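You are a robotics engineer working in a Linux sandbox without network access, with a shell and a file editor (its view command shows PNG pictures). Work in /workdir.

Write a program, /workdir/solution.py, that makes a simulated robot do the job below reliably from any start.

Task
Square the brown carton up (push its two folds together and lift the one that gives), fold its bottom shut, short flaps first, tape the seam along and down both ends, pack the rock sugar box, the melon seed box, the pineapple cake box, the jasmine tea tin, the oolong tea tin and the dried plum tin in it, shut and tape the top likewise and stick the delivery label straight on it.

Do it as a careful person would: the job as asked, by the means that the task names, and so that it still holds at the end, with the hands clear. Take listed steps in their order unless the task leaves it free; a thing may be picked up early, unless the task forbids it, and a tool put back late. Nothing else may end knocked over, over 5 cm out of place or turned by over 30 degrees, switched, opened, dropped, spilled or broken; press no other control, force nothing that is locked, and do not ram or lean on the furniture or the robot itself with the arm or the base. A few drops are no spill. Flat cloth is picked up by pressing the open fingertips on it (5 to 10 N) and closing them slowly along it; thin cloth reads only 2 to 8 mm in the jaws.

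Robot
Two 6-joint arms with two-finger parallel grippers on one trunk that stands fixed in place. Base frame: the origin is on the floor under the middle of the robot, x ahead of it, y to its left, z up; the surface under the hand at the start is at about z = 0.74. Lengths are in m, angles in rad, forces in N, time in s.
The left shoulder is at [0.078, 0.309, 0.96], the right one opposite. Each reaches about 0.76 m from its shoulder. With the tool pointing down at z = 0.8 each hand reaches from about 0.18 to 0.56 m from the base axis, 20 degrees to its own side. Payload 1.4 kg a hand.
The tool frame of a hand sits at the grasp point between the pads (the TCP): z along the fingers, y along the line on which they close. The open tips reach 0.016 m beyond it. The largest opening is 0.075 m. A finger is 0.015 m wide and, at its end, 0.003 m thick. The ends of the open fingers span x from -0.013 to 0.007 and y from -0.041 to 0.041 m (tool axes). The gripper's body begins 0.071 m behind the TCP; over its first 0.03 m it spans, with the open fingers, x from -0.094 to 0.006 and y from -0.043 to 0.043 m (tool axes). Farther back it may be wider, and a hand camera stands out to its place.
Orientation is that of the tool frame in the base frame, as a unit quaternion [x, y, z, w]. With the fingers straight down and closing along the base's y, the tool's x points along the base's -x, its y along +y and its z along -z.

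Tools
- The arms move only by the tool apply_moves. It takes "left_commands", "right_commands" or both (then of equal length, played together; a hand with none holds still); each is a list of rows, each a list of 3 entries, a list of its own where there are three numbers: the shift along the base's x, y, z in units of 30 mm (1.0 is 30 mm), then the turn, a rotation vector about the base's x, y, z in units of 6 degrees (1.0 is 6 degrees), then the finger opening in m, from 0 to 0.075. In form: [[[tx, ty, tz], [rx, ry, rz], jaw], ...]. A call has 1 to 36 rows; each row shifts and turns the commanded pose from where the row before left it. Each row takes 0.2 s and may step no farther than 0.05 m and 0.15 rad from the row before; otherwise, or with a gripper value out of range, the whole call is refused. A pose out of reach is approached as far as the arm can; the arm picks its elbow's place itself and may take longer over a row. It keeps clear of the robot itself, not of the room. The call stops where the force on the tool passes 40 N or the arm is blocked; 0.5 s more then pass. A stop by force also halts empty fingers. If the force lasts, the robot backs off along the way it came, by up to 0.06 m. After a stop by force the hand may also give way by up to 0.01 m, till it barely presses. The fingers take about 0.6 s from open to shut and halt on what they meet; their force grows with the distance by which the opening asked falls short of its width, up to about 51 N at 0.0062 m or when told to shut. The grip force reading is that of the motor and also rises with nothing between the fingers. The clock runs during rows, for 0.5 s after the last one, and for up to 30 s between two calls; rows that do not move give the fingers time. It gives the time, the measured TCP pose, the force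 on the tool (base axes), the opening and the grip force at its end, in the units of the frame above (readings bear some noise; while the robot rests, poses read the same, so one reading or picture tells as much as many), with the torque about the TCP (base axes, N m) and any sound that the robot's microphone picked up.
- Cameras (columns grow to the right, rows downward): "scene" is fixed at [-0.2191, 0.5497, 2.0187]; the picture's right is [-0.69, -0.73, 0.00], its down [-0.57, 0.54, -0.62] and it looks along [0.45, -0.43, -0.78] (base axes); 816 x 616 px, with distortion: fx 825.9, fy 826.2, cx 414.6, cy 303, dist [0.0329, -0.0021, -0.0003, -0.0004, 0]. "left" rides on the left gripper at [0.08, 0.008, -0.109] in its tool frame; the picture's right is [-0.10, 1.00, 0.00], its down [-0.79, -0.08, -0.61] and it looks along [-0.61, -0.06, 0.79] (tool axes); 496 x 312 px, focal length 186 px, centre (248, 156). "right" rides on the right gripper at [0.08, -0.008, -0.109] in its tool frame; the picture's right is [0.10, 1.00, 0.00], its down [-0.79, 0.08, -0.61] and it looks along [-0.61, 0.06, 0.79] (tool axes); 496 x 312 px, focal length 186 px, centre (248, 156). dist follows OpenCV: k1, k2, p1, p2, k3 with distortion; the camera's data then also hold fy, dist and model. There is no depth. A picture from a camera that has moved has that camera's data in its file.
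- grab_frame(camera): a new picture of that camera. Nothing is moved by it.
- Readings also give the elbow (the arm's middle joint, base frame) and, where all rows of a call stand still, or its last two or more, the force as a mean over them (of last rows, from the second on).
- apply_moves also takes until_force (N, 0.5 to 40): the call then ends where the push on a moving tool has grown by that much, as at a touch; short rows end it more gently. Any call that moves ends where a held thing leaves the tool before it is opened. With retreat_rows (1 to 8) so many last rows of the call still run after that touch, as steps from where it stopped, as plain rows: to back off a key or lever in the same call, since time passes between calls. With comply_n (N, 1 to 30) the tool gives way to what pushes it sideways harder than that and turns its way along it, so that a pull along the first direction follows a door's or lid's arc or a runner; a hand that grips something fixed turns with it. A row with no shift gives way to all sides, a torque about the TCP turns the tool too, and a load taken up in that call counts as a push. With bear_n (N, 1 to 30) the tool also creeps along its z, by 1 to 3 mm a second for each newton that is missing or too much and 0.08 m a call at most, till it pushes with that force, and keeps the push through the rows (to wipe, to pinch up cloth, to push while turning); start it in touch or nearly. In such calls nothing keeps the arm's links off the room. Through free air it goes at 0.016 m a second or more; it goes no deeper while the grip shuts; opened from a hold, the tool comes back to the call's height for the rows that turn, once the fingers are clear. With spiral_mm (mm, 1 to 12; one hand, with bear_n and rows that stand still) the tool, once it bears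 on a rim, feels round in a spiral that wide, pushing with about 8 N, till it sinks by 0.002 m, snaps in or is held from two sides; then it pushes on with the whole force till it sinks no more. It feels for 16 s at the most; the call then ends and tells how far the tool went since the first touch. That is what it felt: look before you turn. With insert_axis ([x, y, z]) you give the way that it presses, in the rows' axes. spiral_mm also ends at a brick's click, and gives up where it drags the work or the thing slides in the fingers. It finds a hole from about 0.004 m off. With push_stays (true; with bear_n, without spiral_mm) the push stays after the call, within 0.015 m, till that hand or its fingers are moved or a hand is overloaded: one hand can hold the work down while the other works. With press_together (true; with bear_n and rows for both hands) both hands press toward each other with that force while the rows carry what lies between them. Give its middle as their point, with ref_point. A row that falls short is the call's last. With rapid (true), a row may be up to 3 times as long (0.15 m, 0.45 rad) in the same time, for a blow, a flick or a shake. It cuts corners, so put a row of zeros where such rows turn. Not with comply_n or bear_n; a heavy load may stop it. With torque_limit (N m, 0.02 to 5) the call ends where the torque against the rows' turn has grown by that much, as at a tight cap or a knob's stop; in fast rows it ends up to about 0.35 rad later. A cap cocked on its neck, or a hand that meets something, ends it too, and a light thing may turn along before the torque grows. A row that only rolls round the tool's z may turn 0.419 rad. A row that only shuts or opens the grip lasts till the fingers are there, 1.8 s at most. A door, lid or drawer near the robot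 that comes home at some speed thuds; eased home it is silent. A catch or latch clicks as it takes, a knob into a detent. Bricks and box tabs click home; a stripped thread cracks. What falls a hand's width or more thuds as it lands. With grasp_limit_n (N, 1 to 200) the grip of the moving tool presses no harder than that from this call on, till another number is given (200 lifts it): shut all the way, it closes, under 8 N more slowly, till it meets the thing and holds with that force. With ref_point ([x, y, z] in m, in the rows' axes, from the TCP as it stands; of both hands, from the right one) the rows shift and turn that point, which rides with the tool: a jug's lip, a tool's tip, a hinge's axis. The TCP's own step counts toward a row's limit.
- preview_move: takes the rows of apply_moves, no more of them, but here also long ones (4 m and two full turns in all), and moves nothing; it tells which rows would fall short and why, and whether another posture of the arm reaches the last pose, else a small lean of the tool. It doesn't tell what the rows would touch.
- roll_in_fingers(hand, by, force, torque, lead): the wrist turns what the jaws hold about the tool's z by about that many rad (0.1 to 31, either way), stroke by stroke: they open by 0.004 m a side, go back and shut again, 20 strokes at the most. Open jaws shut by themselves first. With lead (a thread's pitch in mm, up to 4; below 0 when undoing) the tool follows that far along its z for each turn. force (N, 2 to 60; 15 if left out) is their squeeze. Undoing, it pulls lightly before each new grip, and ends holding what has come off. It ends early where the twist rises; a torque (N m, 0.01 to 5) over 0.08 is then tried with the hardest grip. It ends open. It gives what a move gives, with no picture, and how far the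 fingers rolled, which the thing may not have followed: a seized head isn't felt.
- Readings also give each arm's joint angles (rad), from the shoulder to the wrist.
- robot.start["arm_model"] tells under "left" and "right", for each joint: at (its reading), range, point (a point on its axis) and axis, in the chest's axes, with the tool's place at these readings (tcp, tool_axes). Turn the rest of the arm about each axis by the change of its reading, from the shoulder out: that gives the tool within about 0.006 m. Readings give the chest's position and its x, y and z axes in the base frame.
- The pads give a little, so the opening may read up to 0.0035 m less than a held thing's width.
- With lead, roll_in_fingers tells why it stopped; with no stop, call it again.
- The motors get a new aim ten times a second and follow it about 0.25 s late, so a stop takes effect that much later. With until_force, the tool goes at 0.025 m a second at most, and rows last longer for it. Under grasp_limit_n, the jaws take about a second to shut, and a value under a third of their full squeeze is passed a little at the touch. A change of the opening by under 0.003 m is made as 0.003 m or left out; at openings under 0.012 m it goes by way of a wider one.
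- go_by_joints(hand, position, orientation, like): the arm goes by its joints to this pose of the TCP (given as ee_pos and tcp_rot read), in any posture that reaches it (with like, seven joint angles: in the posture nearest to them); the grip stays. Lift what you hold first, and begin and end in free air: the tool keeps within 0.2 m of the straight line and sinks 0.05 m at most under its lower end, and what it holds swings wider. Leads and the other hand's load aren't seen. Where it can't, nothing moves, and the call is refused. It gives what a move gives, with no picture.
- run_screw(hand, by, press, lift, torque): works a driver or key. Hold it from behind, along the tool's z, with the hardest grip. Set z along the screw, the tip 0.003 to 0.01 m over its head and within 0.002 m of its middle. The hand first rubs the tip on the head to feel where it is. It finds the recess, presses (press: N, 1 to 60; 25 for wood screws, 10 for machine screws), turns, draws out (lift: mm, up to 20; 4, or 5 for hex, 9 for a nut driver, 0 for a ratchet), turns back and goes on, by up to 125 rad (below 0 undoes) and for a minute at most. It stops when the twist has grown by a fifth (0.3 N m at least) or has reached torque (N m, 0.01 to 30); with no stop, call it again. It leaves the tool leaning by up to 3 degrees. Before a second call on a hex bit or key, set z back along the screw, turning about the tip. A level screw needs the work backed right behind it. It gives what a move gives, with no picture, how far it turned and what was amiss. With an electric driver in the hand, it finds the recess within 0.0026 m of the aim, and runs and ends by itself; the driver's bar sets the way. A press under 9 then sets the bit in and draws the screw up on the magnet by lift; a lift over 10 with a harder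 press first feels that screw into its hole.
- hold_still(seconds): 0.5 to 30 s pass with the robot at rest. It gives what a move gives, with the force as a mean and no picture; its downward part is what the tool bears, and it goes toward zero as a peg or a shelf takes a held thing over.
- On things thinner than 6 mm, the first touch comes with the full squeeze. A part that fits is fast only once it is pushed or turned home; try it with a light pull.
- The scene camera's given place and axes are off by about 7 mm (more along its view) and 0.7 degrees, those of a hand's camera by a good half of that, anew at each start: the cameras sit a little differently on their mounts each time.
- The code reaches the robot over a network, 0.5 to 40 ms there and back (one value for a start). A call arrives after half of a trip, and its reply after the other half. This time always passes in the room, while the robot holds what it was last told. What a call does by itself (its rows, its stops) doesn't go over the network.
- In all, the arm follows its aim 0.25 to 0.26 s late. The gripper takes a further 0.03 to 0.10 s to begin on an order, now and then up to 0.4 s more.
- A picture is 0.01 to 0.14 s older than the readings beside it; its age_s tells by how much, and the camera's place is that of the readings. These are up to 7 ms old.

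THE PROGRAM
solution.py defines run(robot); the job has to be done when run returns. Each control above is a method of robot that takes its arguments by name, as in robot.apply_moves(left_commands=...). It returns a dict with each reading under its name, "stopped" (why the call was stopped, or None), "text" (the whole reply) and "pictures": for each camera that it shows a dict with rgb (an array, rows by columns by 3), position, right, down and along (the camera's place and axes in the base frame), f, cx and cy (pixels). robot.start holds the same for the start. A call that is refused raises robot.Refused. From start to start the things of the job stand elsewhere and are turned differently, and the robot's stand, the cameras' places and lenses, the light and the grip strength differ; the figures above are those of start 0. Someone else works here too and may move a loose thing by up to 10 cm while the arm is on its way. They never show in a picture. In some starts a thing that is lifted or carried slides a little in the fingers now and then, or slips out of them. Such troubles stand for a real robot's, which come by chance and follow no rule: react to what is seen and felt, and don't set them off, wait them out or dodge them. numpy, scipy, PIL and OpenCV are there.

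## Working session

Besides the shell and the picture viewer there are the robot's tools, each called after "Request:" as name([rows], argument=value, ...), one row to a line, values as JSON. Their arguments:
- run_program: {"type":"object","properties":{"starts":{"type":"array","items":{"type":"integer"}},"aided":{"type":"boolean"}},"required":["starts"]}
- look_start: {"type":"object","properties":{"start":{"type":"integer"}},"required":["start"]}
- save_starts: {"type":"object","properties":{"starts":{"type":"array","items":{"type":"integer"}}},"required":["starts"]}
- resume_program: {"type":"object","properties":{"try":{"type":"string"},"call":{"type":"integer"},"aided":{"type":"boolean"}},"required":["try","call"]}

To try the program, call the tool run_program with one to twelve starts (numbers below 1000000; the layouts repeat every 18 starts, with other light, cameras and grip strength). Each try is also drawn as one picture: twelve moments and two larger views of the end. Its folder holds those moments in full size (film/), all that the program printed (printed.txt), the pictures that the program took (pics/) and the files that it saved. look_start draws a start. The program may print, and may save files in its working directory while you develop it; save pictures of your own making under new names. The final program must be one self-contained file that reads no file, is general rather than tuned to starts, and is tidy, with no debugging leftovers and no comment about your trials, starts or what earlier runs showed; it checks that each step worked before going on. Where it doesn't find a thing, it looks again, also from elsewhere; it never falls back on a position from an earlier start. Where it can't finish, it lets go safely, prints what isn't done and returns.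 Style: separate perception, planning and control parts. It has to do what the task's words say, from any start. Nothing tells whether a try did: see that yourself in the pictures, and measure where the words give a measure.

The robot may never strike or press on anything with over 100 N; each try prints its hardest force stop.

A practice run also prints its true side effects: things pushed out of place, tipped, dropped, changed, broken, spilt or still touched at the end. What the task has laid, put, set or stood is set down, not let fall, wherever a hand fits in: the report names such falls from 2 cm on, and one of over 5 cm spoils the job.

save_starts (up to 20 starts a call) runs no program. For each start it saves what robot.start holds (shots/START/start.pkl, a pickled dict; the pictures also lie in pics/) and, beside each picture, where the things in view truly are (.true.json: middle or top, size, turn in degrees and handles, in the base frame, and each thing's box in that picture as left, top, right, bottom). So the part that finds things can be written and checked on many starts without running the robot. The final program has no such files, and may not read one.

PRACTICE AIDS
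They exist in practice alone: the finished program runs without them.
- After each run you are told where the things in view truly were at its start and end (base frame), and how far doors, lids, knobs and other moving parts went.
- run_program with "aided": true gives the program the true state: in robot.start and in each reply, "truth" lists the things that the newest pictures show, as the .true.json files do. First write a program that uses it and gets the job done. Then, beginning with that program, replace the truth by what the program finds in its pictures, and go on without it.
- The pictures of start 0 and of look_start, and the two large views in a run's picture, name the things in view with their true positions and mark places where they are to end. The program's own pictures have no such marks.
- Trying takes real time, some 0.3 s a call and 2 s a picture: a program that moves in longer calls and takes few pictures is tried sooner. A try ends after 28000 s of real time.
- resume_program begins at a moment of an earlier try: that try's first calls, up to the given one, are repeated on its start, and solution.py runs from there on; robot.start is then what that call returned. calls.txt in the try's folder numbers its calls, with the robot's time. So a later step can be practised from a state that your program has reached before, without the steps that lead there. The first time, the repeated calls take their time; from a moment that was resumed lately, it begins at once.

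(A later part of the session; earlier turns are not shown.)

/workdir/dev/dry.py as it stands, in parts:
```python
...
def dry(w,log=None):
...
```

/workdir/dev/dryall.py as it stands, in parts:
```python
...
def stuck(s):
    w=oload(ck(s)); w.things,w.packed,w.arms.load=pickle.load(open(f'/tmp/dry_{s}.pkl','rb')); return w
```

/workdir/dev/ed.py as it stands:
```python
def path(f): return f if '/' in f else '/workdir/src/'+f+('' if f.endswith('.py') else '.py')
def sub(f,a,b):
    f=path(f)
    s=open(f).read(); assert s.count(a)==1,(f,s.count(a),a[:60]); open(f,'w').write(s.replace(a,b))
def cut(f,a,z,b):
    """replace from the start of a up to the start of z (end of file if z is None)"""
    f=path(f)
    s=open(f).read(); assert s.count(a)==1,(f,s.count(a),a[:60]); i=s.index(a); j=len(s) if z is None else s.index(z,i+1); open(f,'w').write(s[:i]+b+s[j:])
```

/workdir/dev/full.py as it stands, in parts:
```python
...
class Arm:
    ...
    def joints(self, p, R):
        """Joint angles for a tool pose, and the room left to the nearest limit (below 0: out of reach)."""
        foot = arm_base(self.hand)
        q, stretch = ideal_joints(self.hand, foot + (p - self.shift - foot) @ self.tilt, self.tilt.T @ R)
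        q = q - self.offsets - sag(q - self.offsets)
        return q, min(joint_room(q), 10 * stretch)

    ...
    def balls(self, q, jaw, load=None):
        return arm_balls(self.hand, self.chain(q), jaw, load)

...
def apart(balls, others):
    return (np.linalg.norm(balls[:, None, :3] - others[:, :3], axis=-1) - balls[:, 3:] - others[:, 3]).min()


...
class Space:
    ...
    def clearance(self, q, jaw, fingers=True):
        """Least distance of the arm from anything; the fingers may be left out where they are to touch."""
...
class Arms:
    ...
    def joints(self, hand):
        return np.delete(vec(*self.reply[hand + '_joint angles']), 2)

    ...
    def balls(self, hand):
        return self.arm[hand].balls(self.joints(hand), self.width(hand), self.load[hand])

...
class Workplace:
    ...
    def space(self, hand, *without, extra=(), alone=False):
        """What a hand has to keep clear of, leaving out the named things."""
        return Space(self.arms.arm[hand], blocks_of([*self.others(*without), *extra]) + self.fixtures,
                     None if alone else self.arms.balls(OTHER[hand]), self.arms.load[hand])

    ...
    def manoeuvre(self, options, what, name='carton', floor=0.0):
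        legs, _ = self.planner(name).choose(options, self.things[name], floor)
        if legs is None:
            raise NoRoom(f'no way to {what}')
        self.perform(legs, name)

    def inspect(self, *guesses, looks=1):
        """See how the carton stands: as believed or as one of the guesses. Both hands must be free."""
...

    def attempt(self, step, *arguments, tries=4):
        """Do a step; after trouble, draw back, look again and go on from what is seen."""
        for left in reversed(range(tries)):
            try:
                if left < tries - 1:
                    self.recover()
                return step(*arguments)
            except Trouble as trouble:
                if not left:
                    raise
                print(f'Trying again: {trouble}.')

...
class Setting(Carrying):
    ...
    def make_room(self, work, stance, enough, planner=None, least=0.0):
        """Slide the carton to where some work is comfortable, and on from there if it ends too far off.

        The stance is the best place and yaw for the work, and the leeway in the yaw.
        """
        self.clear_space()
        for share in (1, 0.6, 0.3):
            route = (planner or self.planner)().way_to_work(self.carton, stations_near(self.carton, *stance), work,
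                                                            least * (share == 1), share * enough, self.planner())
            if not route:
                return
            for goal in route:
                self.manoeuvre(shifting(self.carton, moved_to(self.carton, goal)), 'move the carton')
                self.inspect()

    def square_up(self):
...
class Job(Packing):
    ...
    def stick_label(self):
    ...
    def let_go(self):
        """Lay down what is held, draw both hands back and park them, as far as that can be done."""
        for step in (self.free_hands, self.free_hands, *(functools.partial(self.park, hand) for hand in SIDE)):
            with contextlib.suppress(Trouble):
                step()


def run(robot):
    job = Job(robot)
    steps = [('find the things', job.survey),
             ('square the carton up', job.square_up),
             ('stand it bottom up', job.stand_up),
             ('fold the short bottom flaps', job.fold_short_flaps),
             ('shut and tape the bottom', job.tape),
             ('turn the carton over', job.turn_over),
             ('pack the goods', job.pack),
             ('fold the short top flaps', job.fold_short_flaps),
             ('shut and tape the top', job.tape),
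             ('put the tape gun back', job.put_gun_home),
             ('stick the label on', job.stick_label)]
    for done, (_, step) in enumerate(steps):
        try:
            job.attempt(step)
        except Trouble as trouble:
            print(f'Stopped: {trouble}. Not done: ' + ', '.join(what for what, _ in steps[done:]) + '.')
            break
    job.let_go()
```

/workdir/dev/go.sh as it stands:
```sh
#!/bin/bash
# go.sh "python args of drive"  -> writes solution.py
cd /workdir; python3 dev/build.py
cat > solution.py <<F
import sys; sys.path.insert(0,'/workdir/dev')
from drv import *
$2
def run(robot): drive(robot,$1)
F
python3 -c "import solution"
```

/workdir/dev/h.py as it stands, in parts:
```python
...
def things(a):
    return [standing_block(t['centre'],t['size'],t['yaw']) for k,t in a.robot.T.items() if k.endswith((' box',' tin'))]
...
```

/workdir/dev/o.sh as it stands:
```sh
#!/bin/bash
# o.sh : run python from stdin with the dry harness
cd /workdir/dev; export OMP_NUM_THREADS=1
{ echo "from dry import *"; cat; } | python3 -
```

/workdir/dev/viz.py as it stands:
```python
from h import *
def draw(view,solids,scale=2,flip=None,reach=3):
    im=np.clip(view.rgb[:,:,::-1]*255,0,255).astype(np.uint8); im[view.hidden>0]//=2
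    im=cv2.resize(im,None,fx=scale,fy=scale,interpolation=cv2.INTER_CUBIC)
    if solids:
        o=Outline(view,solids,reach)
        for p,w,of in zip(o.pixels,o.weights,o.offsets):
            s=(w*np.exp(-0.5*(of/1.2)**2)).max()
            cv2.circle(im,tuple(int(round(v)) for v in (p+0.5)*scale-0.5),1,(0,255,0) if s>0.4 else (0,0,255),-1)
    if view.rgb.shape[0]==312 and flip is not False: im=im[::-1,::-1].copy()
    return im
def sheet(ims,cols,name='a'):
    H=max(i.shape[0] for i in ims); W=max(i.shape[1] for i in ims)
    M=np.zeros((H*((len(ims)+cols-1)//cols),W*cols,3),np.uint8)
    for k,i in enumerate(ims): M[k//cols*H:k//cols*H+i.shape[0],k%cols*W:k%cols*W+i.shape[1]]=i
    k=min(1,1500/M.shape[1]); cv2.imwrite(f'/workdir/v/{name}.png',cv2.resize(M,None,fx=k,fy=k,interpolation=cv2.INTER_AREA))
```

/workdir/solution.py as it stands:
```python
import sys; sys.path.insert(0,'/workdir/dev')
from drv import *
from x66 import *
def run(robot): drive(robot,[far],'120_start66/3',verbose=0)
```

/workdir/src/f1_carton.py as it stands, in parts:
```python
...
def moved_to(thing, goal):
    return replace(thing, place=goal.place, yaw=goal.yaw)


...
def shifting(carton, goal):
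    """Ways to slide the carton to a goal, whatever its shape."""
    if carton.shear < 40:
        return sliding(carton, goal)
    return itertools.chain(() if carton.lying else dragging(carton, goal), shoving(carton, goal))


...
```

```bash
cd /workdir; grep -l "left the tool\|does not hold" runs/*/log.txt runs/*/printed.txt 2>/dev/null | while read f; do echo "$f: $(grep -B1 'left the tool\|does not hold' $f | grep -v '^--' | sed 's/ y-.*T [0-9 -]*\[/ [/; s/Trying again: //; s/the held thing left the tool/SLIP/' | cut -c1-110 | tr '\n' '|' | cut -c1-420) END $(tail -1 $f | cut -c1-60)"; done
```

```text
runs/080_start27/log.txt:    recover at call 133 [ 393 -272  855] y-31 t73 sh87 B 47 92 -1 7 T -0 -0 -1 0|stopped in row 3 (left hand): SLIP.| END TROUBLE in 4 the carton is not to be seen as it should be | 
runs/087_start29/log.txt:    recover at call 169 [ 349 -220  901] y-49 t106 sh89 B 94 88 55 62 T -0 -0 1 0|stopped in row 7 (left hand): SLIP.| END TROUBLE in 4 no way to move the carton | manoeuvre:2413 < mo
runs/087_start30/log.txt:    recover at call 179 [ 413 -262  868] y-42 t91 sh89 B 95 90 73 84 T 0 -0 0 0|stopped in row 2 (left hand): SLIP.| END TROUBLE in 4 the carton is not to be seen as it should be | 
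runs/087_start36/log.txt:    at leg 0 of 3 [ 426 -118  792] [6. 8. 3.] 0.0291|stopped in row 8 (left hand): SLIP.| END TROUBLE in 8 no way to fold the far flap | manoeuvre:2413 < 
runs/096_start38/log.txt:    at leg 0 of 15 [ 315 -191  866] [-0.  4. 24.] 0.0|stopped in row 29 (right hand): SLIP.| END TROUBLE in 4 no way to take the tape gun | gun_staging:1908 
runs/096_start42/log.txt:    at leg 0 of 15 [ 386 -205  866] [ -71. -292. -201.] 0.0|TROUBLE in 4 stopped in row 7 (right hand): SLIP | by_joints:2301 < travel_to:2403 < travel:2406 < perform:243| END TROUBLE in 4 stopped in row 7 (right hand): the held thing l
runs/110_start53/log.txt:    at leg 1 of 11 [ 339 -190  866] [ 6. -0. 26.] 0.0|stopped in row 6 (right hand): SLIP.| END TROUBLE in 4 the gun is not to be seen | find:2552 < take_gu
runs/114_start61/log.txt:    at leg 0 of 3 [534  83 792] [11.  2. 44.] 0.0|stopped in row 4 (right hand): SLIP.| END  call 791
runs/118_start42/log.txt:    at leg 0 of 17 [ 380 -189  866] [ -24. -219. -122.] 0.0|stopped in row 12 (right hand): SLIP.| END TROUBLE in 4 the gun is not to be seen | find:2726 < put_gun
runs/118_start53/log.txt:    at leg 0 of 3 [ 437 -151  742] [ 0. -0.  0.] 0.0339|stopped in row 7 (left hand): SLIP.|   recover at call 78 [ 437 -151  742] y-93 t0 sh2 B 0 -0 0 0 T 0 -0 0 0|stopped in row 1 (left hand): SLIP.| END DONE
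runs/118_start67/log.txt:    at leg 0 of 1 [ 427 -121  792] [3. 1. 5.] 0.0207|stopped in row 7 (left hand): SLIP.| END DONE
runs/120_start74/log.txt:    at leg 0 of 5 [ 426 -123  792] [  0. 105.  15.] 0.033|stopped in row 15 (right hand): SLIP.| END  call 491
runs/021_start0/printed.txt: 110 [-1.61  3.77 12.04] [-1.45 -3.33  5.  ] [0.281, -0.064, 0.866] -28.0 90 FBF=-6 LBF=8 BBF=-9 LW=18 RBF=10|   ! 126.6 stopped in row 2 (left hand): SLIP; the commanded pose is now the measured one []| END CHECKPOINT b call 118 t 135.2
runs/032_start0/printed.txt: {'name': 'red tape gun', 'centre': [0.43, -0.593, 0.769], 'size': [0.307, 0.125, 0.058], 'yaw': 17.0, 'tilt': |   ! 433.7 stopped in row 7 (right hand): SLIP; the commanded pose is now the measured one []| END CHECKPOINT a call 281 t 450.0
runs/052_start10/printed.txt:   File "/workdir/dev/full.py", line 1168, in _play|    raise (Slipped if 'left the tool' in why else Trouble)(why.split(';')[0])| END full.Trouble: a pose was out of reach
runs/061_start0/printed.txt:    miss [1. 1. 3.]|TROUBLE stopped in row 4 (right hand): SLIP | _play:1433 < follow:1461 < go:1464 < take:1656 < pack_next:1694 | END TROUBLE stopped in row 4 (right hand): the held thing left t
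runs/075_start0/printed.txt:    at leg 0 of 1 [ 421 -118  792] [3. 2. 0.] 0.0282|stopped in row 7 (right hand): SLIP.| END ValueError: The truth value of an array with more than one e
runs/095_start29/printed.txt:    at leg 0 of 15 [ 365 -209  866] [-203. -272. -216.] 0.0|TROUBLE in tape stopped in row 4 (right hand): SLIP | by_joints:2300 < travel_to:2402 < travel:2405 < perform:| END TROUBLE in tape stopped in row 4 (right hand): the held thin
runs/096_start42/printed.txt: TROUBLE in 4 stopped in row 7 (right hand): SLIP | by_joints:2301 < travel_to:2403 < travel:2406 < perform:243| END TROUBLE in 4 stopped in row 7 (right hand): the held thing l
runs/102_start42/printed.txt: 0 F58 lifted 4 1 -2 t0 w21.7 | 4 0 -1 t-0 w21.7 | 3 0 0 t-1 w21.7 | stopped in row 9 (right hand): SLIP| END DONE recovered at []
```

```bash
cd /workdir/dev; cat ze.py; cat build.py; head -30 ../src/a_geometry.py; python3 ze.py 120_start65 120_start68 120_start71 120_start72 120_start73 120_start75 120_start76 120_start77 120_start78
```

```text
"""zoom on the end walls: ze.py RUN [RUN..]: rectified best view of each end and the top"""
from viz import *
def rect(v,c,k):
    out=(c.along,-c.along)[k]; side=np.cross(Z,out)
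    u,z=np.meshgrid(np.arange(-0.08,0.08,0.0008),np.arange(0.006,-0.1,-0.0008))
    P=c.top()+(HALF_LENGTH+BOARD/2)*out+u.reshape(-1,1)*side+z.reshape(-1,1)*Z
    px=v.project(P).astype(np.float32).reshape(*u.shape,2)
    im=cv2.remap(v.rgb,px[...,0],px[...,1],cv2.INTER_CUBIC); im=im/max(1e-3,np.percentile(im,85))*0.7
    im=np.clip(im[:,:,::-1]*255,0,255).astype(np.uint8).copy()
    for d in range(0,100,10): cv2.line(im,(0,int((6+d)/0.8)),(5,int((6+d)/0.8)),(0,255,255))
    return im
if __name__=='__main__':
    ims=[]
    for run in sys.argv[1:]:
        for n,cam,v,th,T in views(run):
            c=th.get('carton')
            if not isinstance(c,Carton) or c.lying or not c.is_shut(): continue
            for k,(spots,out) in enumerate(c.tape_spots()[1:]):
                if unit(v.position-spots[2])@out>0.4 and v.shows(spots).all():
                    im=rect(v,c,k); cv2.putText(im,f"{run[-2:]} {n} {'RL'[k]} {tape_shown(v,c,spots,out).astype(int)}",(8,128),0,0.4,(0,255,255)); ims.append(im)
    sheet(ims,7); print(len(ims))
import glob,sys
s=''.join(open(f).read() for f in sorted(glob.glob('/workdir/src/*.py'))).rstrip()+'\n'
open('/workdir/dev/full.py','w').write(s)
if 'final' in sys.argv: open('/workdir/solution.py','w').write(s)
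"""Set up a carton, tape its bottom, pack six goods, tape its top and label it.

The file has five parts: geometry, models (arm and things), perception, planning and control,
followed by the steps of the job. Lengths are in metres, forces in newtons and angles in degrees,
except joint angles and rotation vectors, which are in radians.
"""
import contextlib
import functools
import heapq
import itertools
import math
from dataclasses import dataclass, field, replace

import cv2
import numpy as np
from scipy.spatial.transform import Rotation

# ======================================================================================
# Geometry
# ======================================================================================

X, Y, Z = np.eye(3)
NONE = np.zeros(3)
TABLE = 0.74


def vec(*values):
    return np.array(values, float)


54
```

View /workdir/v/a.png

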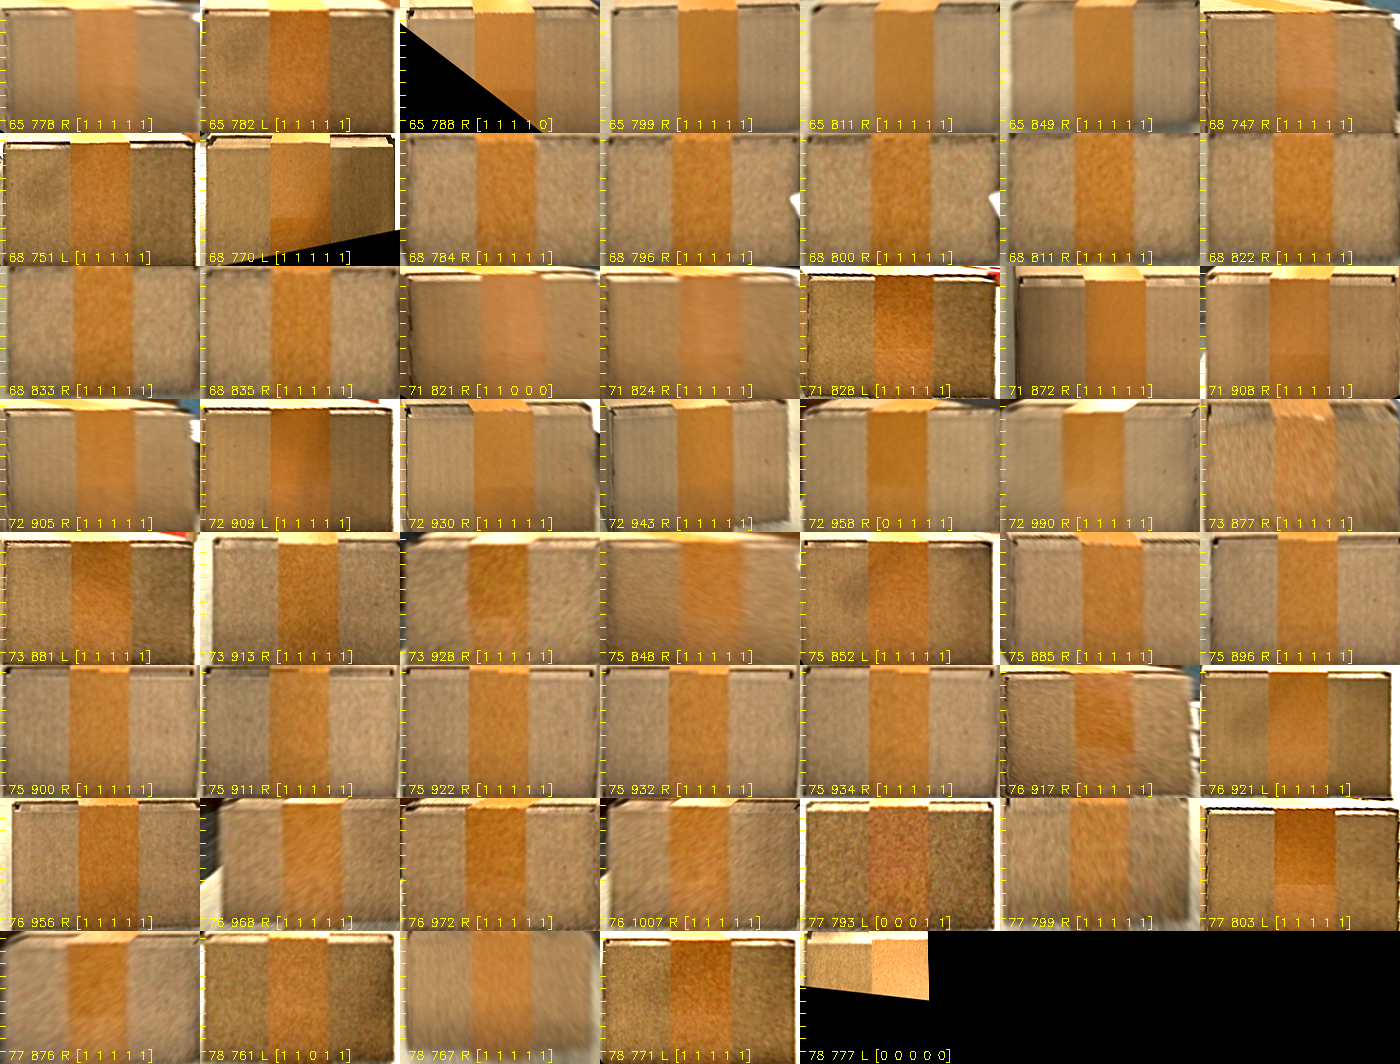

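```bash
cd /workdir; python3 - <<'E'
import sys; sys.path.insert(0,'dev')
from ed import *
sub('i_setup','''            for goal in route:
                self.manoeuvre(shifting(self.carton, moved_to(self.carton, goal)), 'move the carton')
                self.inspect()
''','''            with contextlib.suppress(NoRoom):       # the carton may have missed a stop on its way
                for goal in route:
                    self.manoeuvre(shifting(self.carton, moved_to(self.carton, goal)), 'move the carton')
                    self.inspect()
''')
sub('h_work','def attempt(self, step, *arguments, tries=4):','def attempt(self, step, *arguments, tries=5):')
sub('h_work','''            except Trouble as trouble:
                if not left:''','''            except (Trouble, ValueError) as trouble:        # the latter from a fit that has nothing to go on
                if not left:''')
cut('k_job','''    for done, (_, step) in enumerate(steps):''',None,'''    try:
        while steps:
            job.attempt(steps[0][1])
            del steps[0]
    except Exception as trouble:
        print(f'Stopped: {trouble}. Not done: ' + ', '.join(what for what, _ in steps) + '.')
    job.let_go()
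''')
E
python3 dev/build.py; cat dev/dryall.py; cat src/f1_carton.py
```

```text
"""dry runs of real surveys: dryall.py [-v] starts"""
from dry import *
import glob
def ck(s): return sorted(glob.glob(f'/workdir/runs/*_start{s}/0.pkl'))[-1][14:-4]
def go(s):
    try: play(ck(s),[],'-v' not in sys.argv)
    except Exception: print(s,traceback.format_exc()[-500:])
if __name__=='__main__':
    import multiprocessing; multiprocessing.Pool(2).map(go,[int(x) for x in sys.argv[1:] if x!='-v'] or [s for s in range(19,37) if glob.glob(f'/workdir/runs/*_start{s}/0.pkl')],1)

def stuck(s):
    w=oload(ck(s)); w.things,w.packed,w.arms.load=pickle.load(open(f'/tmp/dry_{s}.pkl','rb')); return w
# ======================================================================================
# Planning: opening the carton and moving it about
# ======================================================================================

# The angle of the right wall, and the pushes on its fold, inward and down, that take it there.
SQUEEZE = [(2, 15, 0), (4, 25, 0.5), (6, 29, 1.5), (10, 27, 2.7), (15, 24, 4), (20, 19, 5), (30, 14, 5), (42, 11, 6),
           (54, 8, 6.5), (66, 6.5, 8), (78, 5, 9), (90, 3, 12), (100, 1.2, 12)]
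OVERBEND = [(110, 0, 10), (122, 0, 8), (130, 0, 7), (137, 0, 7)]
FLAT = 2                                    # the angle at which the flat carton lies
CAUGHT = 20                                 # from this angle on the open fingers can catch the right fold


def between(a, b, step=0.03):
    """A thing on its way from one place to another, the ends included."""
    spin = wrap(b.yaw - a.yaw)
    count = 2 + int(max(norm(b.place - a.place) / step, abs(spin) / 10))
    return [replace(a, place=a.place + (b.place - a.place) * t, yaw=a.yaw + spin * t) for t in np.linspace(0, 1, count)]


def passing(a, b):
    """How the carton may come to rest on its way from one place and shape to another."""
    if a.lying != b.lying:
        return [b]
    if isinstance(b, FlatCarton):
        return between(a, b)
    a = a.opened(15) if isinstance(a, FlatCarton) else a
    first, last = (np.minimum([c.shear, *c.flaps.values()], [100] + [90] * 4) for c in (a, b))
    count = max(len(between(a, b)), 2 + int(np.abs(last - first).max() / 11))
    return [replace(b, place=place, yaw=yaw, shear=shear, flaps=dict(zip(b.flaps, flaps))) for place, yaw, (shear, *flaps)
            in zip(*(np.linspace(*ends, count) for ends in ((a.place, b.place), (a.yaw, b.yaw), (first, last))))]


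def moved_to(thing, goal):
    return replace(thing, place=goal.place, yaw=goal.yaw)


def riding(waypoint, a, b):
    """A waypoint that goes along with a thing from one place to another."""
    return waypoint.turned(turn(Z, b.yaw - a.yaw), a.place).shifted(b.place - a.place)


def inward(hand, yaw, lean, slant):
    """Tool frame with the fingers down, leaning toward the other hand along yaw and slanting away from the robot."""
    return aim(yaw + 90, 90 - slant) @ turn(X, SIDE[hand] * lean)


def outward(hand, point, pitch):
    """Tool frame with the fingers pointing straight away from the arm's base."""
    return aim(azimuth(point - arm_base(hand)), pitch)


def sliding(carton, goal):
    """Ways to slide the carton, flat or nearly so, to a goal, with a fingertip bearing on each half."""
    flat, end, high = carton.flattened(), goal.flattened(), 0.07 + 2 * HALF_WIDTH * sin(carton.shear)
    pairs = [((-0.15, 0), (0.15, 0)), ((-0.11, 0), (0.11, 0)), ((-0.165, -0.09), (0.12, 0)), ((-0.15, 0), (0.15, 0.08))]
    for spots, *pitches in itertools.product(pairs, *[(72, GRIPPING_PITCH)] * 2):
        def at(c, bear=0.0, up=0.0, drag=0.0):
            pair = {}
            for hand, spot, pitch in zip(SIDE, spots, pitches):
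                point, first, last = (f.place + turn(Z, f.yaw) @ vec(*spot, 0) for f in (c, flat, end))
                pair[hand] = replace(pressing(point + (flat.size[2] + up) * Z, outward(hand, point, pitch), 0),
                                     force=drag * (last - first) / max(0.02, norm(last - first)) - bear * Z)
            return pair

        yield [*(reach(hand, at(flat, up=high)[hand]) for hand in SIDE),
               both(at(flat, up=0.01), after=flat), both(at(flat, 5), rows=3),
               both(*(at(c, 5, drag=3.2) for c in between(flat, end)), speed=0.05, rows=2, level=True, after=end),
               both(at(end), at(end, up=high), rows=3, after=goal)]


def astride(foot, along, R, angle, push=0.0, bear=0.0):
    """The open hand astride the right fold: one fingertip bears on the top wall, the other pushes from outside."""
    wall, jaw = 2 * HALF_WIDTH, 0.065
    top = BOARD + wall * sin(angle)
    up = top - jaw * R[2, 1]
    out = max(wall * cos(angle) - (top - up) * (R[:, 2] @ along) / R[2, 2], up * cos(angle) / sin(angle))
    outer = foot + (out + BOARD / 2) * along + up * Z
    return replace(pressing(outer + jaw / 2 * R[:, 1], R, 0, jaw), force=-push * along - bear * Z,
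                   point=at_height(outer + jaw * R[:, 1], outer[2]))


def squaring(carton):
    """Ways to push the two folds together, lift the right one and bend the creases well past square.

    The left fingertip is planted beside the left fold. The shut right hand starts the right fold on its way,
    with the edge of its tips right on the crease, where the flat carton gives best; then it catches the fold
    between its open fingers, to bear it over. The carton may stand open at the start.
    """
    flat, shear = carton.flattened(), max(FLAT, carton.shear)
    along, ahead = heading(flat.yaw), heading(flat.yaw + 90)
    swept = (standing_block(flat.place - 0.02 * along, (0.41, flat.size[1], 0.16), flat.yaw),
             standing_block(flat.fold(LEFT) - 0.055 * along, (0.11, flat.size[1], 0.11), flat.yaw, TABLE + 0.05))
    for offset, slant in itertools.product((0, -0.03, 0.03), (0, 12)):
        foot = flat.fold(RIGHT) - 0.149 * along + offset * ahead

        def stopping(angle, push=0.0):
            R = inward(LEFT, flat.yaw, np.interp(angle, [30, 90], [32, 42]), slant + 7)
            return replace(pressing(flat.fold(LEFT) - 0.008 * along + offset * ahead, R, 0),
                           force=0.9 * push * along - (3 + push / 3) * (push > 0) * Z)

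        def lifting(angle, push=0.0, bear=0.0):
            R = inward(RIGHT, flat.yaw, 22 if shear < 5 else 10, slant + max(0, angle - 10) / 6)
            up = 0.15 * sin(angle) + (0.002 if shear < 5 else -0.005)
            return fingertip(foot + (0.15 * cos(angle) + 0.003) * along + up * Z, R, -push * along - bear * Z)

        def bending(angle, *forces):
            return astride(foot, along, inward(RIGHT, flat.yaw, 22, slant + 15), angle, *forces)

        def squeezing(right, first, last, after):
            stages = [(first, 3, 2 * (first > FLAT))] + [stage for stage in SQUEEZE if first <= stage[0] <= last]
            return both(*({LEFT: stopping(*stage[:2]), RIGHT: right(*stage)} for stage in stages), rows=4, after=after)

        caught = max(CAUGHT, shear - 8)
        catching = bending(caught).shifted(0.008 * along)
        beside = {LEFT: stopping(shear).shifted(0.008 * Z), RIGHT: catching.shifted(0.05 * Z)}
        starting = []
        if shear < CAUGHT:
            touching = pressing(foot + 0.168 * along, lifting(shear).R, 4)
            starting = [move(RIGHT, touching, rows=4, feels=True),
                        move(RIGHT, lifting(shear).shifted((0.012 + shear / 4000) * along), rows=2, exact=True),
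                        replace(squeezing(lifting, shear, 78, flat.opened(78)), hold=1),
                        both(*({LEFT: stopping(angle, 3), RIGHT: lifting(angle).shifted(gap * along)}
                               for angle, gap in ((60, 0), (42, 0.005), (30, 0.025))), rows=2, after=flat.opened(30)),
                        move(RIGHT, lifting(30).shifted(0.025 * along + 0.06 * Z), beside[RIGHT].shifted(0.02 * Z),
                             opens=True)]
            beside[RIGHT] = touching.shifted(0.012 * Z, force=NONE)
        yield [*(reach(hand, beside[hand].shifted(0.07 * Z)) for hand in SIDE), both(beside, exact=True, swept=swept),
               *starting, move(RIGHT, catching, after=flat.opened(caught)), squeezing(bending, caught, 100, flat.opened(100)),
               move(LEFT, *(stopping(100).shifted(up * Z - out * along) for up, out in ((0.004, 0), (0.05, 0.035), (0.19, 0.06)))),
               move(RIGHT, *(bending(*stage) for stage in OVERBEND), rows=4, hold=12, after=flat.opened(135)),
               move(RIGHT, bending(125, 0, 4), bending(110, 0, 3), bending(100, 0, 2), bending(93),
                    bending(93).shifted(0.06 * Z + 0.03 * along), rows=3, after=flat.opened(90))]


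def dragging(carton, goal):
    """Ways to pinch an upright long flap and slide the carton to a goal."""
    way = between(carton, goal)
    for pitch, along, side, flip, hand in itertools.product((85, 65, 45), (0, -0.06, 0.06), LONG_FLAPS, (0, 180), SIDE):
        if carton.flaps[side] < 20:
            grasp = on_flap(carton, side, Waypoint(carton.hinge(side)[0] + (FLAP - 0.015) * Z + along * carton.along,
                                                   aim(carton.yaw + flip, pitch), 0.04))
            end = riding(grasp, carton, goal)
            yield [reach(hand, grasp.shifted(0.07 * Z)), move(hand, grasp), pinch_card(hand, grasp),
                   move(hand, *(replace(riding(grasp, carton, c), jaw=0, force=0.5 * Z) for c in way), speed=0.06,
                        level=True, after=goal, swept=[c.hull() for c in way[1:]]),
                   release(hand, end), move(hand, end.shifted(0.07 * Z))]


def at_end(hand, point, yaw, lean, slant, push=0.0, gap=0.0, lift=0.0):
    """A hand with its fingertips at its end of the carton, in line with a point in the carton's middle."""
    return fingertip(point - SIDE[hand] * (HALF_LENGTH + 0.005 + gap) * heading(yaw), inward(hand, yaw, lean, slant),
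                     SIDE[hand] * push * heading(yaw) + lift * Z)


def skew(carton):
    """An untaped carton tends to fold up again; fingertips that are so far out of line hold it square."""
    return 0 if carton.taped or carton.is_shut() else 0.007


def shoving(carton, goal):
    """Ways to slide the carton to a goal between the fingertips of both hands."""
    way, height = between(carton, goal), carton.middle()[2] - TABLE + 0.01
    push = 7 if carton.taped and not carton.lying else 4.5
    leans = (35, 22) if carton.lying or min(carton.flaps[side] for side in SHORT_FLAPS) < 30 else (30, 20, 12)

    def handiest(hand, arm):
        def room(stance):
            return min(0.25, *(arm.aims(at_end(hand, c.point(up=height), c.yaw, *stance, push))[1] for c in (carton, goal)))

        return sorted(itertools.product(leans, (20, 0, 35, 50)), key=room, reverse=True)[:4]

    for stances in itertools.product(*(handiest(hand, Arm(hand)) for hand in SIDE)):
        def at(c, share, gap=0.0, back=0.0):
            pair = {hand: at_end(hand, c.point(up=height) - SIDE[hand] * skew(c) * c.axes()[:, 1], c.yaw, *stance,
                                 share * push, gap) for hand, stance in zip(SIDE, stances)}
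            return {hand: w.shifted(-back * w.R[:, 2]) for hand, w in pair.items()}

        yield [*(reach(hand, at(carton, 0, 0.016, 0.05)[hand]) for hand in SIDE),
               both(at(carton, 0, 0.014), at(carton, 1), rows=3),
               both(*(at(c, 1) for c in way), at(goal, 1), rows=2, level=True, after=goal, swept=[c.hull() for c in way[1:]]),
               both(at(goal, 0, 0.014), at(goal, 0, 0.016, 0.05), rows=2)]


def shifting(carton, goal):
    """Ways to slide the carton to a goal, whatever its shape."""
    if carton.shear < 40:
        return sliding(carton, goal)
    return itertools.chain(() if carton.lying else dragging(carton, goal), shoving(carton, goal))


def rolling(carton):
    """Ways to take the carton between the fingertips at its centre of mass and roll it over its far edge.

    The hands lift it and turn it through most of the way in the air; the table takes it round the rest.
    """
    grip, hull = carton.balance() - 0.005 * carton.across, carton.hull()
    high, back = grip[2] - TABLE, ((hull.corners() - grip) @ carton.across).max()
    radius, start = math.hypot(back, high), azimuth((-back, high))
    after = replace(carton, lying=False) if carton.lying else replace(carton, lying=True, taped=True, flaps=UNFOLDED)
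    bear = 2 if after.taped else 1.5    # the open flaps take less
    for first, drift, lean in itertools.product((65, 55), (0, -0.02, -0.04), (42, 33)):
        def at(point, turned, push, gap=0.0, lift=0.0):
            off = skew(carton) * (cos(turned) * Z + sin(turned) * carton.across)
            return {hand: at_end(hand, point - SIDE[hand] * off, carton.yaw, lean, max(5, first - turned), push, gap, lift)
                    for hand in SIDE}

        def arc(turned):
            edge = at_height(grip, TABLE) + (drift - high) * carton.across
            return edge + radius * (cos(start - turned) * carton.across + sin(start - turned) * Z)

        def in_air(share):
            height = radius * max(sin(start - spin * share - ahead) for ahead in (-10, 5, 20)) + 0.01
            return at(at_height(grip + (arc(lands) - grip) * share, TABLE + height), spin * share, 9, lift=0.8)

        spin, lands, end = first - 5, first - 13, arc(90)
        after = replace(after, place=at_height(after.place + end - after.balance(), TABLE))
        over_edge = [at(arc(turned) - 0.003 * Z, max(spin, turned), 9, lift=-bear) for turned in (lands, (lands + 90) / 2, 90, 90)]
        upper = standing_block(grip + drift / 2 * carton.across, (0.23, 2 * radius, 0.2), carton.yaw, TABLE + 0.09)
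        yield [*(reach(hand, at(grip + 0.07 * Z, 15, 0, 0.035)[hand]) for hand in SIDE),
               both(at(grip, 0, 0, 0.012), exact=True),
               both(at(grip, 0, 3), at(grip, 0, 9), rows=3, slack=0.022),
               both(*map(in_air, np.linspace(0, 1, 6)), *over_edge, speed=0.06, rows=3, after=after,
                    swept=(upper, after.hull()), comfort=(spin - (start - 90) + 16) / 30),
               both(at(end, 90, 0), at(end, 90, 0, 0.015), rows=3),
               both(at(end + 0.07 * Z, first - 25, 0, 0.04))]
```

```bash
cd /workdir/dev; export OMP_NUM_THREADS=1; time python3 dryall.py $(seq 61 78) 2>&1 | cut -c1-300
```

```text
114_start62/0 roll carton@.41,-.12,-96=.2; move carton@.47,-.13,-46=.2 | n 37 cpu 30
114_start63/0 fold far flap@.39,-.10,-88=.2 | n 36 cpu 27
114_start61/0 roll carton@.40,-.11,-101=.2; tape 126s =0 | n 37 cpu 140
120_start65/0 move carton@.37,-.15,-93=.2 | n 37 cpu 62
120_start66/0  | n 37 cpu 41
120_start64/0 tape seam@.45,-.13,-50=.2; tape 149s =0; stick_label 43s =0 | n 39 cpu 209
118_start67/0 roll carton@.40,-.11,-101=.2; stick_label 26s =0 | n 38 cpu 53
120_start68/0 tape 44s =0; move carton@.39,.02,-105=.2; TROUBLE no free way for the right arm in stick_label plan_travel < go < travel_to < travel < perform < manoeuvre | n 37 cpu 82
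118_start69/0 roll carton@.40,-.09,-96=.2; tape 60s =0; move carton@.44,-.16,-55=.2 | n 36 cpu 87
120_start71/0 roll carton@.40,-.09,-96=.2 | n 38 cpu 47
118_start70/0 move carton@.44,-.23,-55=.2; tape 86s =0 | n 41 cpu 100
120_start72/0  | n 37 cpu 44
120_start74/0 roll carton@.40,-.09,-96=.2 | n 38 cpu 24
120_start73/0 move carton@.41,-.04,-82=.2; stick_label 27s =0 | n 37 cpu 55
120_start76/0 roll carton@.41,-.12,-96=.2 | n 39 cpu 35
120_start75/0 roll carton@.40,-.11,-96=.2; tape 27s =0 | n 39 cpu 41
120_start77/0  | n 37 cpu 24
120_start78/0  | n 38 cpu 29
real	9m32.260s
user	18m50.623s
sys	0m0.128s
```

```bash
cd /workdir; cat src/f6_label.py; dev/o.sh <<'E'
from dryall import *
w=dry(stuck(68)); c=w.carton; print(c.place,c.yaw,w.things['feeder'].place,w.things['feeder'].yaw)
pf=w.perform
def p(legs,*a):
    for i,l in enumerate(legs):
        try: pf([l],*a)
        except Trouble as e:
            print('leg',i,e,l.chains); 
            for h,ch in l.chains.items(): s=w.space(h); q=s.arm.joints(ch[-1].p,ch[-1].R)[0]; print(np.degrees(q).round(),s.clearance(q,ch[-1].jaw),np.degrees(w.arms.joints(OTHER[h])).round(),apart(s.arm.balls(q,0),s.others),s.clearance(w.arms.joints(h),0))
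            raise
w.perform=p
try: w.stick_label()
except Trouble as e: print(e)
print(w.ratings)
E
```

```text
# ======================================================================================
# Planning: the label
# ======================================================================================

LABEL_HELD = 0.017      # of its length, between the fingers
LABEL_CARRIED = TABLE + 0.2


def label_grasp(feeder, roll, pitch=22):
    """The fingers round the label's free end, one over it and one under it."""
    return fingertip(feeder.free_end() + LABEL_HELD * heading(feeder.yaw), aim(feeder.yaw, pitch, roll), jaw=0.035)


def taking_label(feeder, hand, roll):
    """Ways to pinch the label's free end and lift it off the feeder."""
    for pitch in (22, 14, 30):
        grasp, back = label_grasp(feeder, roll, pitch), -heading(feeder.yaw)
        before, shut = grasp.shifted(0.035 * back), replace(grasp, jaw=0)
        yield [reach(hand, before.shifted(0.02 * back + 0.02 * Z)), move(hand, before, exact=True),
               move(hand, grasp, speed=0.04, exact=True, slack=0.008), move(hand, shut, rows=4),
               move(hand, shut.shifted(0.015 * back + 0.015 * Z), shut.shifted(0.04 * back + 0.06 * Z),
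                    shut.shifted(0.04 * back + (LABEL_CARRIED - LABEL_LEVEL) * Z), speed=0.05)]


def laying_label(carton, feeder, hand, roll):
    """Ways to lay the held label on the carton, far end first, and to let go while the other hand holds it down."""
    other = OTHER[hand]
    yaw = carton.yaw + 180 * int(carton.along @ (carton.place - arm_base(hand)) < 0)
    ahead = azimuth(carton.place - arm_base(other))
    start = at_height(feeder.free_end() - 0.02 * heading(feeder.yaw), LABEL_CARRIED)
    for steep, swing, half in itertools.product((70, 55), (0, 40, -40), (-1, 1)):
        middle = label_on(carton, half).place

        def holding(onward, up, jaw=0.0):
            tip = middle + (onward + LABEL_HELD - LABEL_SIZE[0] / 2) * heading(yaw) + up * Z
            return fingertip(tip, aim(yaw, 26, roll), jaw=jaw)

        def dab(onward, push, up=0.0):
            return pressing(middle + onward * heading(yaw) + up * Z, aim(ahead + swing, steep), push)

        above = holding(0.018, LABEL_CARRIED - middle[2])
        yield [move(hand, *(fingertip(start + t * (above.point - start), aim(feeder.yaw + t * wrap(yaw - feeder.yaw), 26, roll))
                            for t in np.linspace(0, 1, 5))),
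               move(hand, holding(0.018, 0.07), exact=True, slack=0.008),
               move(hand, holding(0.017, 0.055), holding(0.008, 0.035), holding(0.002, 0.018), holding(0, 0.007), rows=3),
               reach(other, dab(0.035, 0, 0.06)),
               move(other, dab(0.035, 0, 0.01), dab(0.035, 6), dab(0.035, 6), dab(0.035, 0, 0.01),
                    dab(0.01, 0, 0.01), dab(0.01, 7), rows=3),
               move(hand, holding(0, 0.01, 0.01), rows=4),
               move(hand, holding(-0.03, 0.012, 0.01), holding(-0.045, 0.02, 0.01), holding(-0.045, 0.06, 0.01), speed=0.04),
               move(other, dab(0.01, 0), dab(0.01, 0, 0.06), rows=3)]


def smoothing(label):
    """Ways to rub the label down in three lanes, with the smooth side of the fingers trailing."""
    for hand, flip, swing in itertools.product((RIGHT, LEFT), (0, 180), (0, 30, -30)):
        onward, aside = heading(label.yaw + flip), heading(label.yaw + flip + 90)

        def at(along, lane, push, up=0.0):
            return pressing(label.place + along * onward + lane * aside + up * Z, aim(label.yaw + flip + swing, 42), push)

        yield [reach(hand, at(0.05, 0, 0, 0.06)),
               *(move(hand, at(0.05, lane, 0, 0.012), at(0.05, lane, 0), at(0.05, lane, 6),
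                      *(at(along, lane, 6) for along in np.linspace(0.05, -0.055, 6)),
                      at(-0.052, lane, 0), at(-0.052, lane, 0, 0.015), rows=3) for lane in (0, 0.025, -0.025)),
               move(hand, at(-0.052, -0.025, 0, 0.06))]


[0.525 0.105 0.74 ] -118.0 [ 0.585 -0.084  0.74 ] 0.4742113734345724
['rub label down@.53,.11,-118=.5']
```

```bash
cd /workdir; dev/go.sh "0,tries=5,quiet=True"; cat dev/lg.sh
```

```text
#!/bin/bash
# lg.sh RUN starts... : troubles in the logs
r=$1; shift
for s in "$@"; do echo "== $s"; grep -E "^[0-9]+ |Trying|at leg|TROUBLE|quite|short:|recover at" /workdir/runs/${r}_start$s/log.txt | sed -E 's/ B( -?[0-9]+){4} T( -?[0-9]+){4}//; s/^([0-9]+) [a-z_]+ call ([0-9]+).*/[\1:\2]/; s/Trying again: //; s/   recover at call ([0-9]+).*/(rec \1)/; s/  +/ /g' | cut -c1-230 | awk '!(/^\[/||/^\(/){ if(seen[substr($0,1,60)]++>0) next } {printf "%s ", $0} END{print ""}' | cut -c1-1500; done
```

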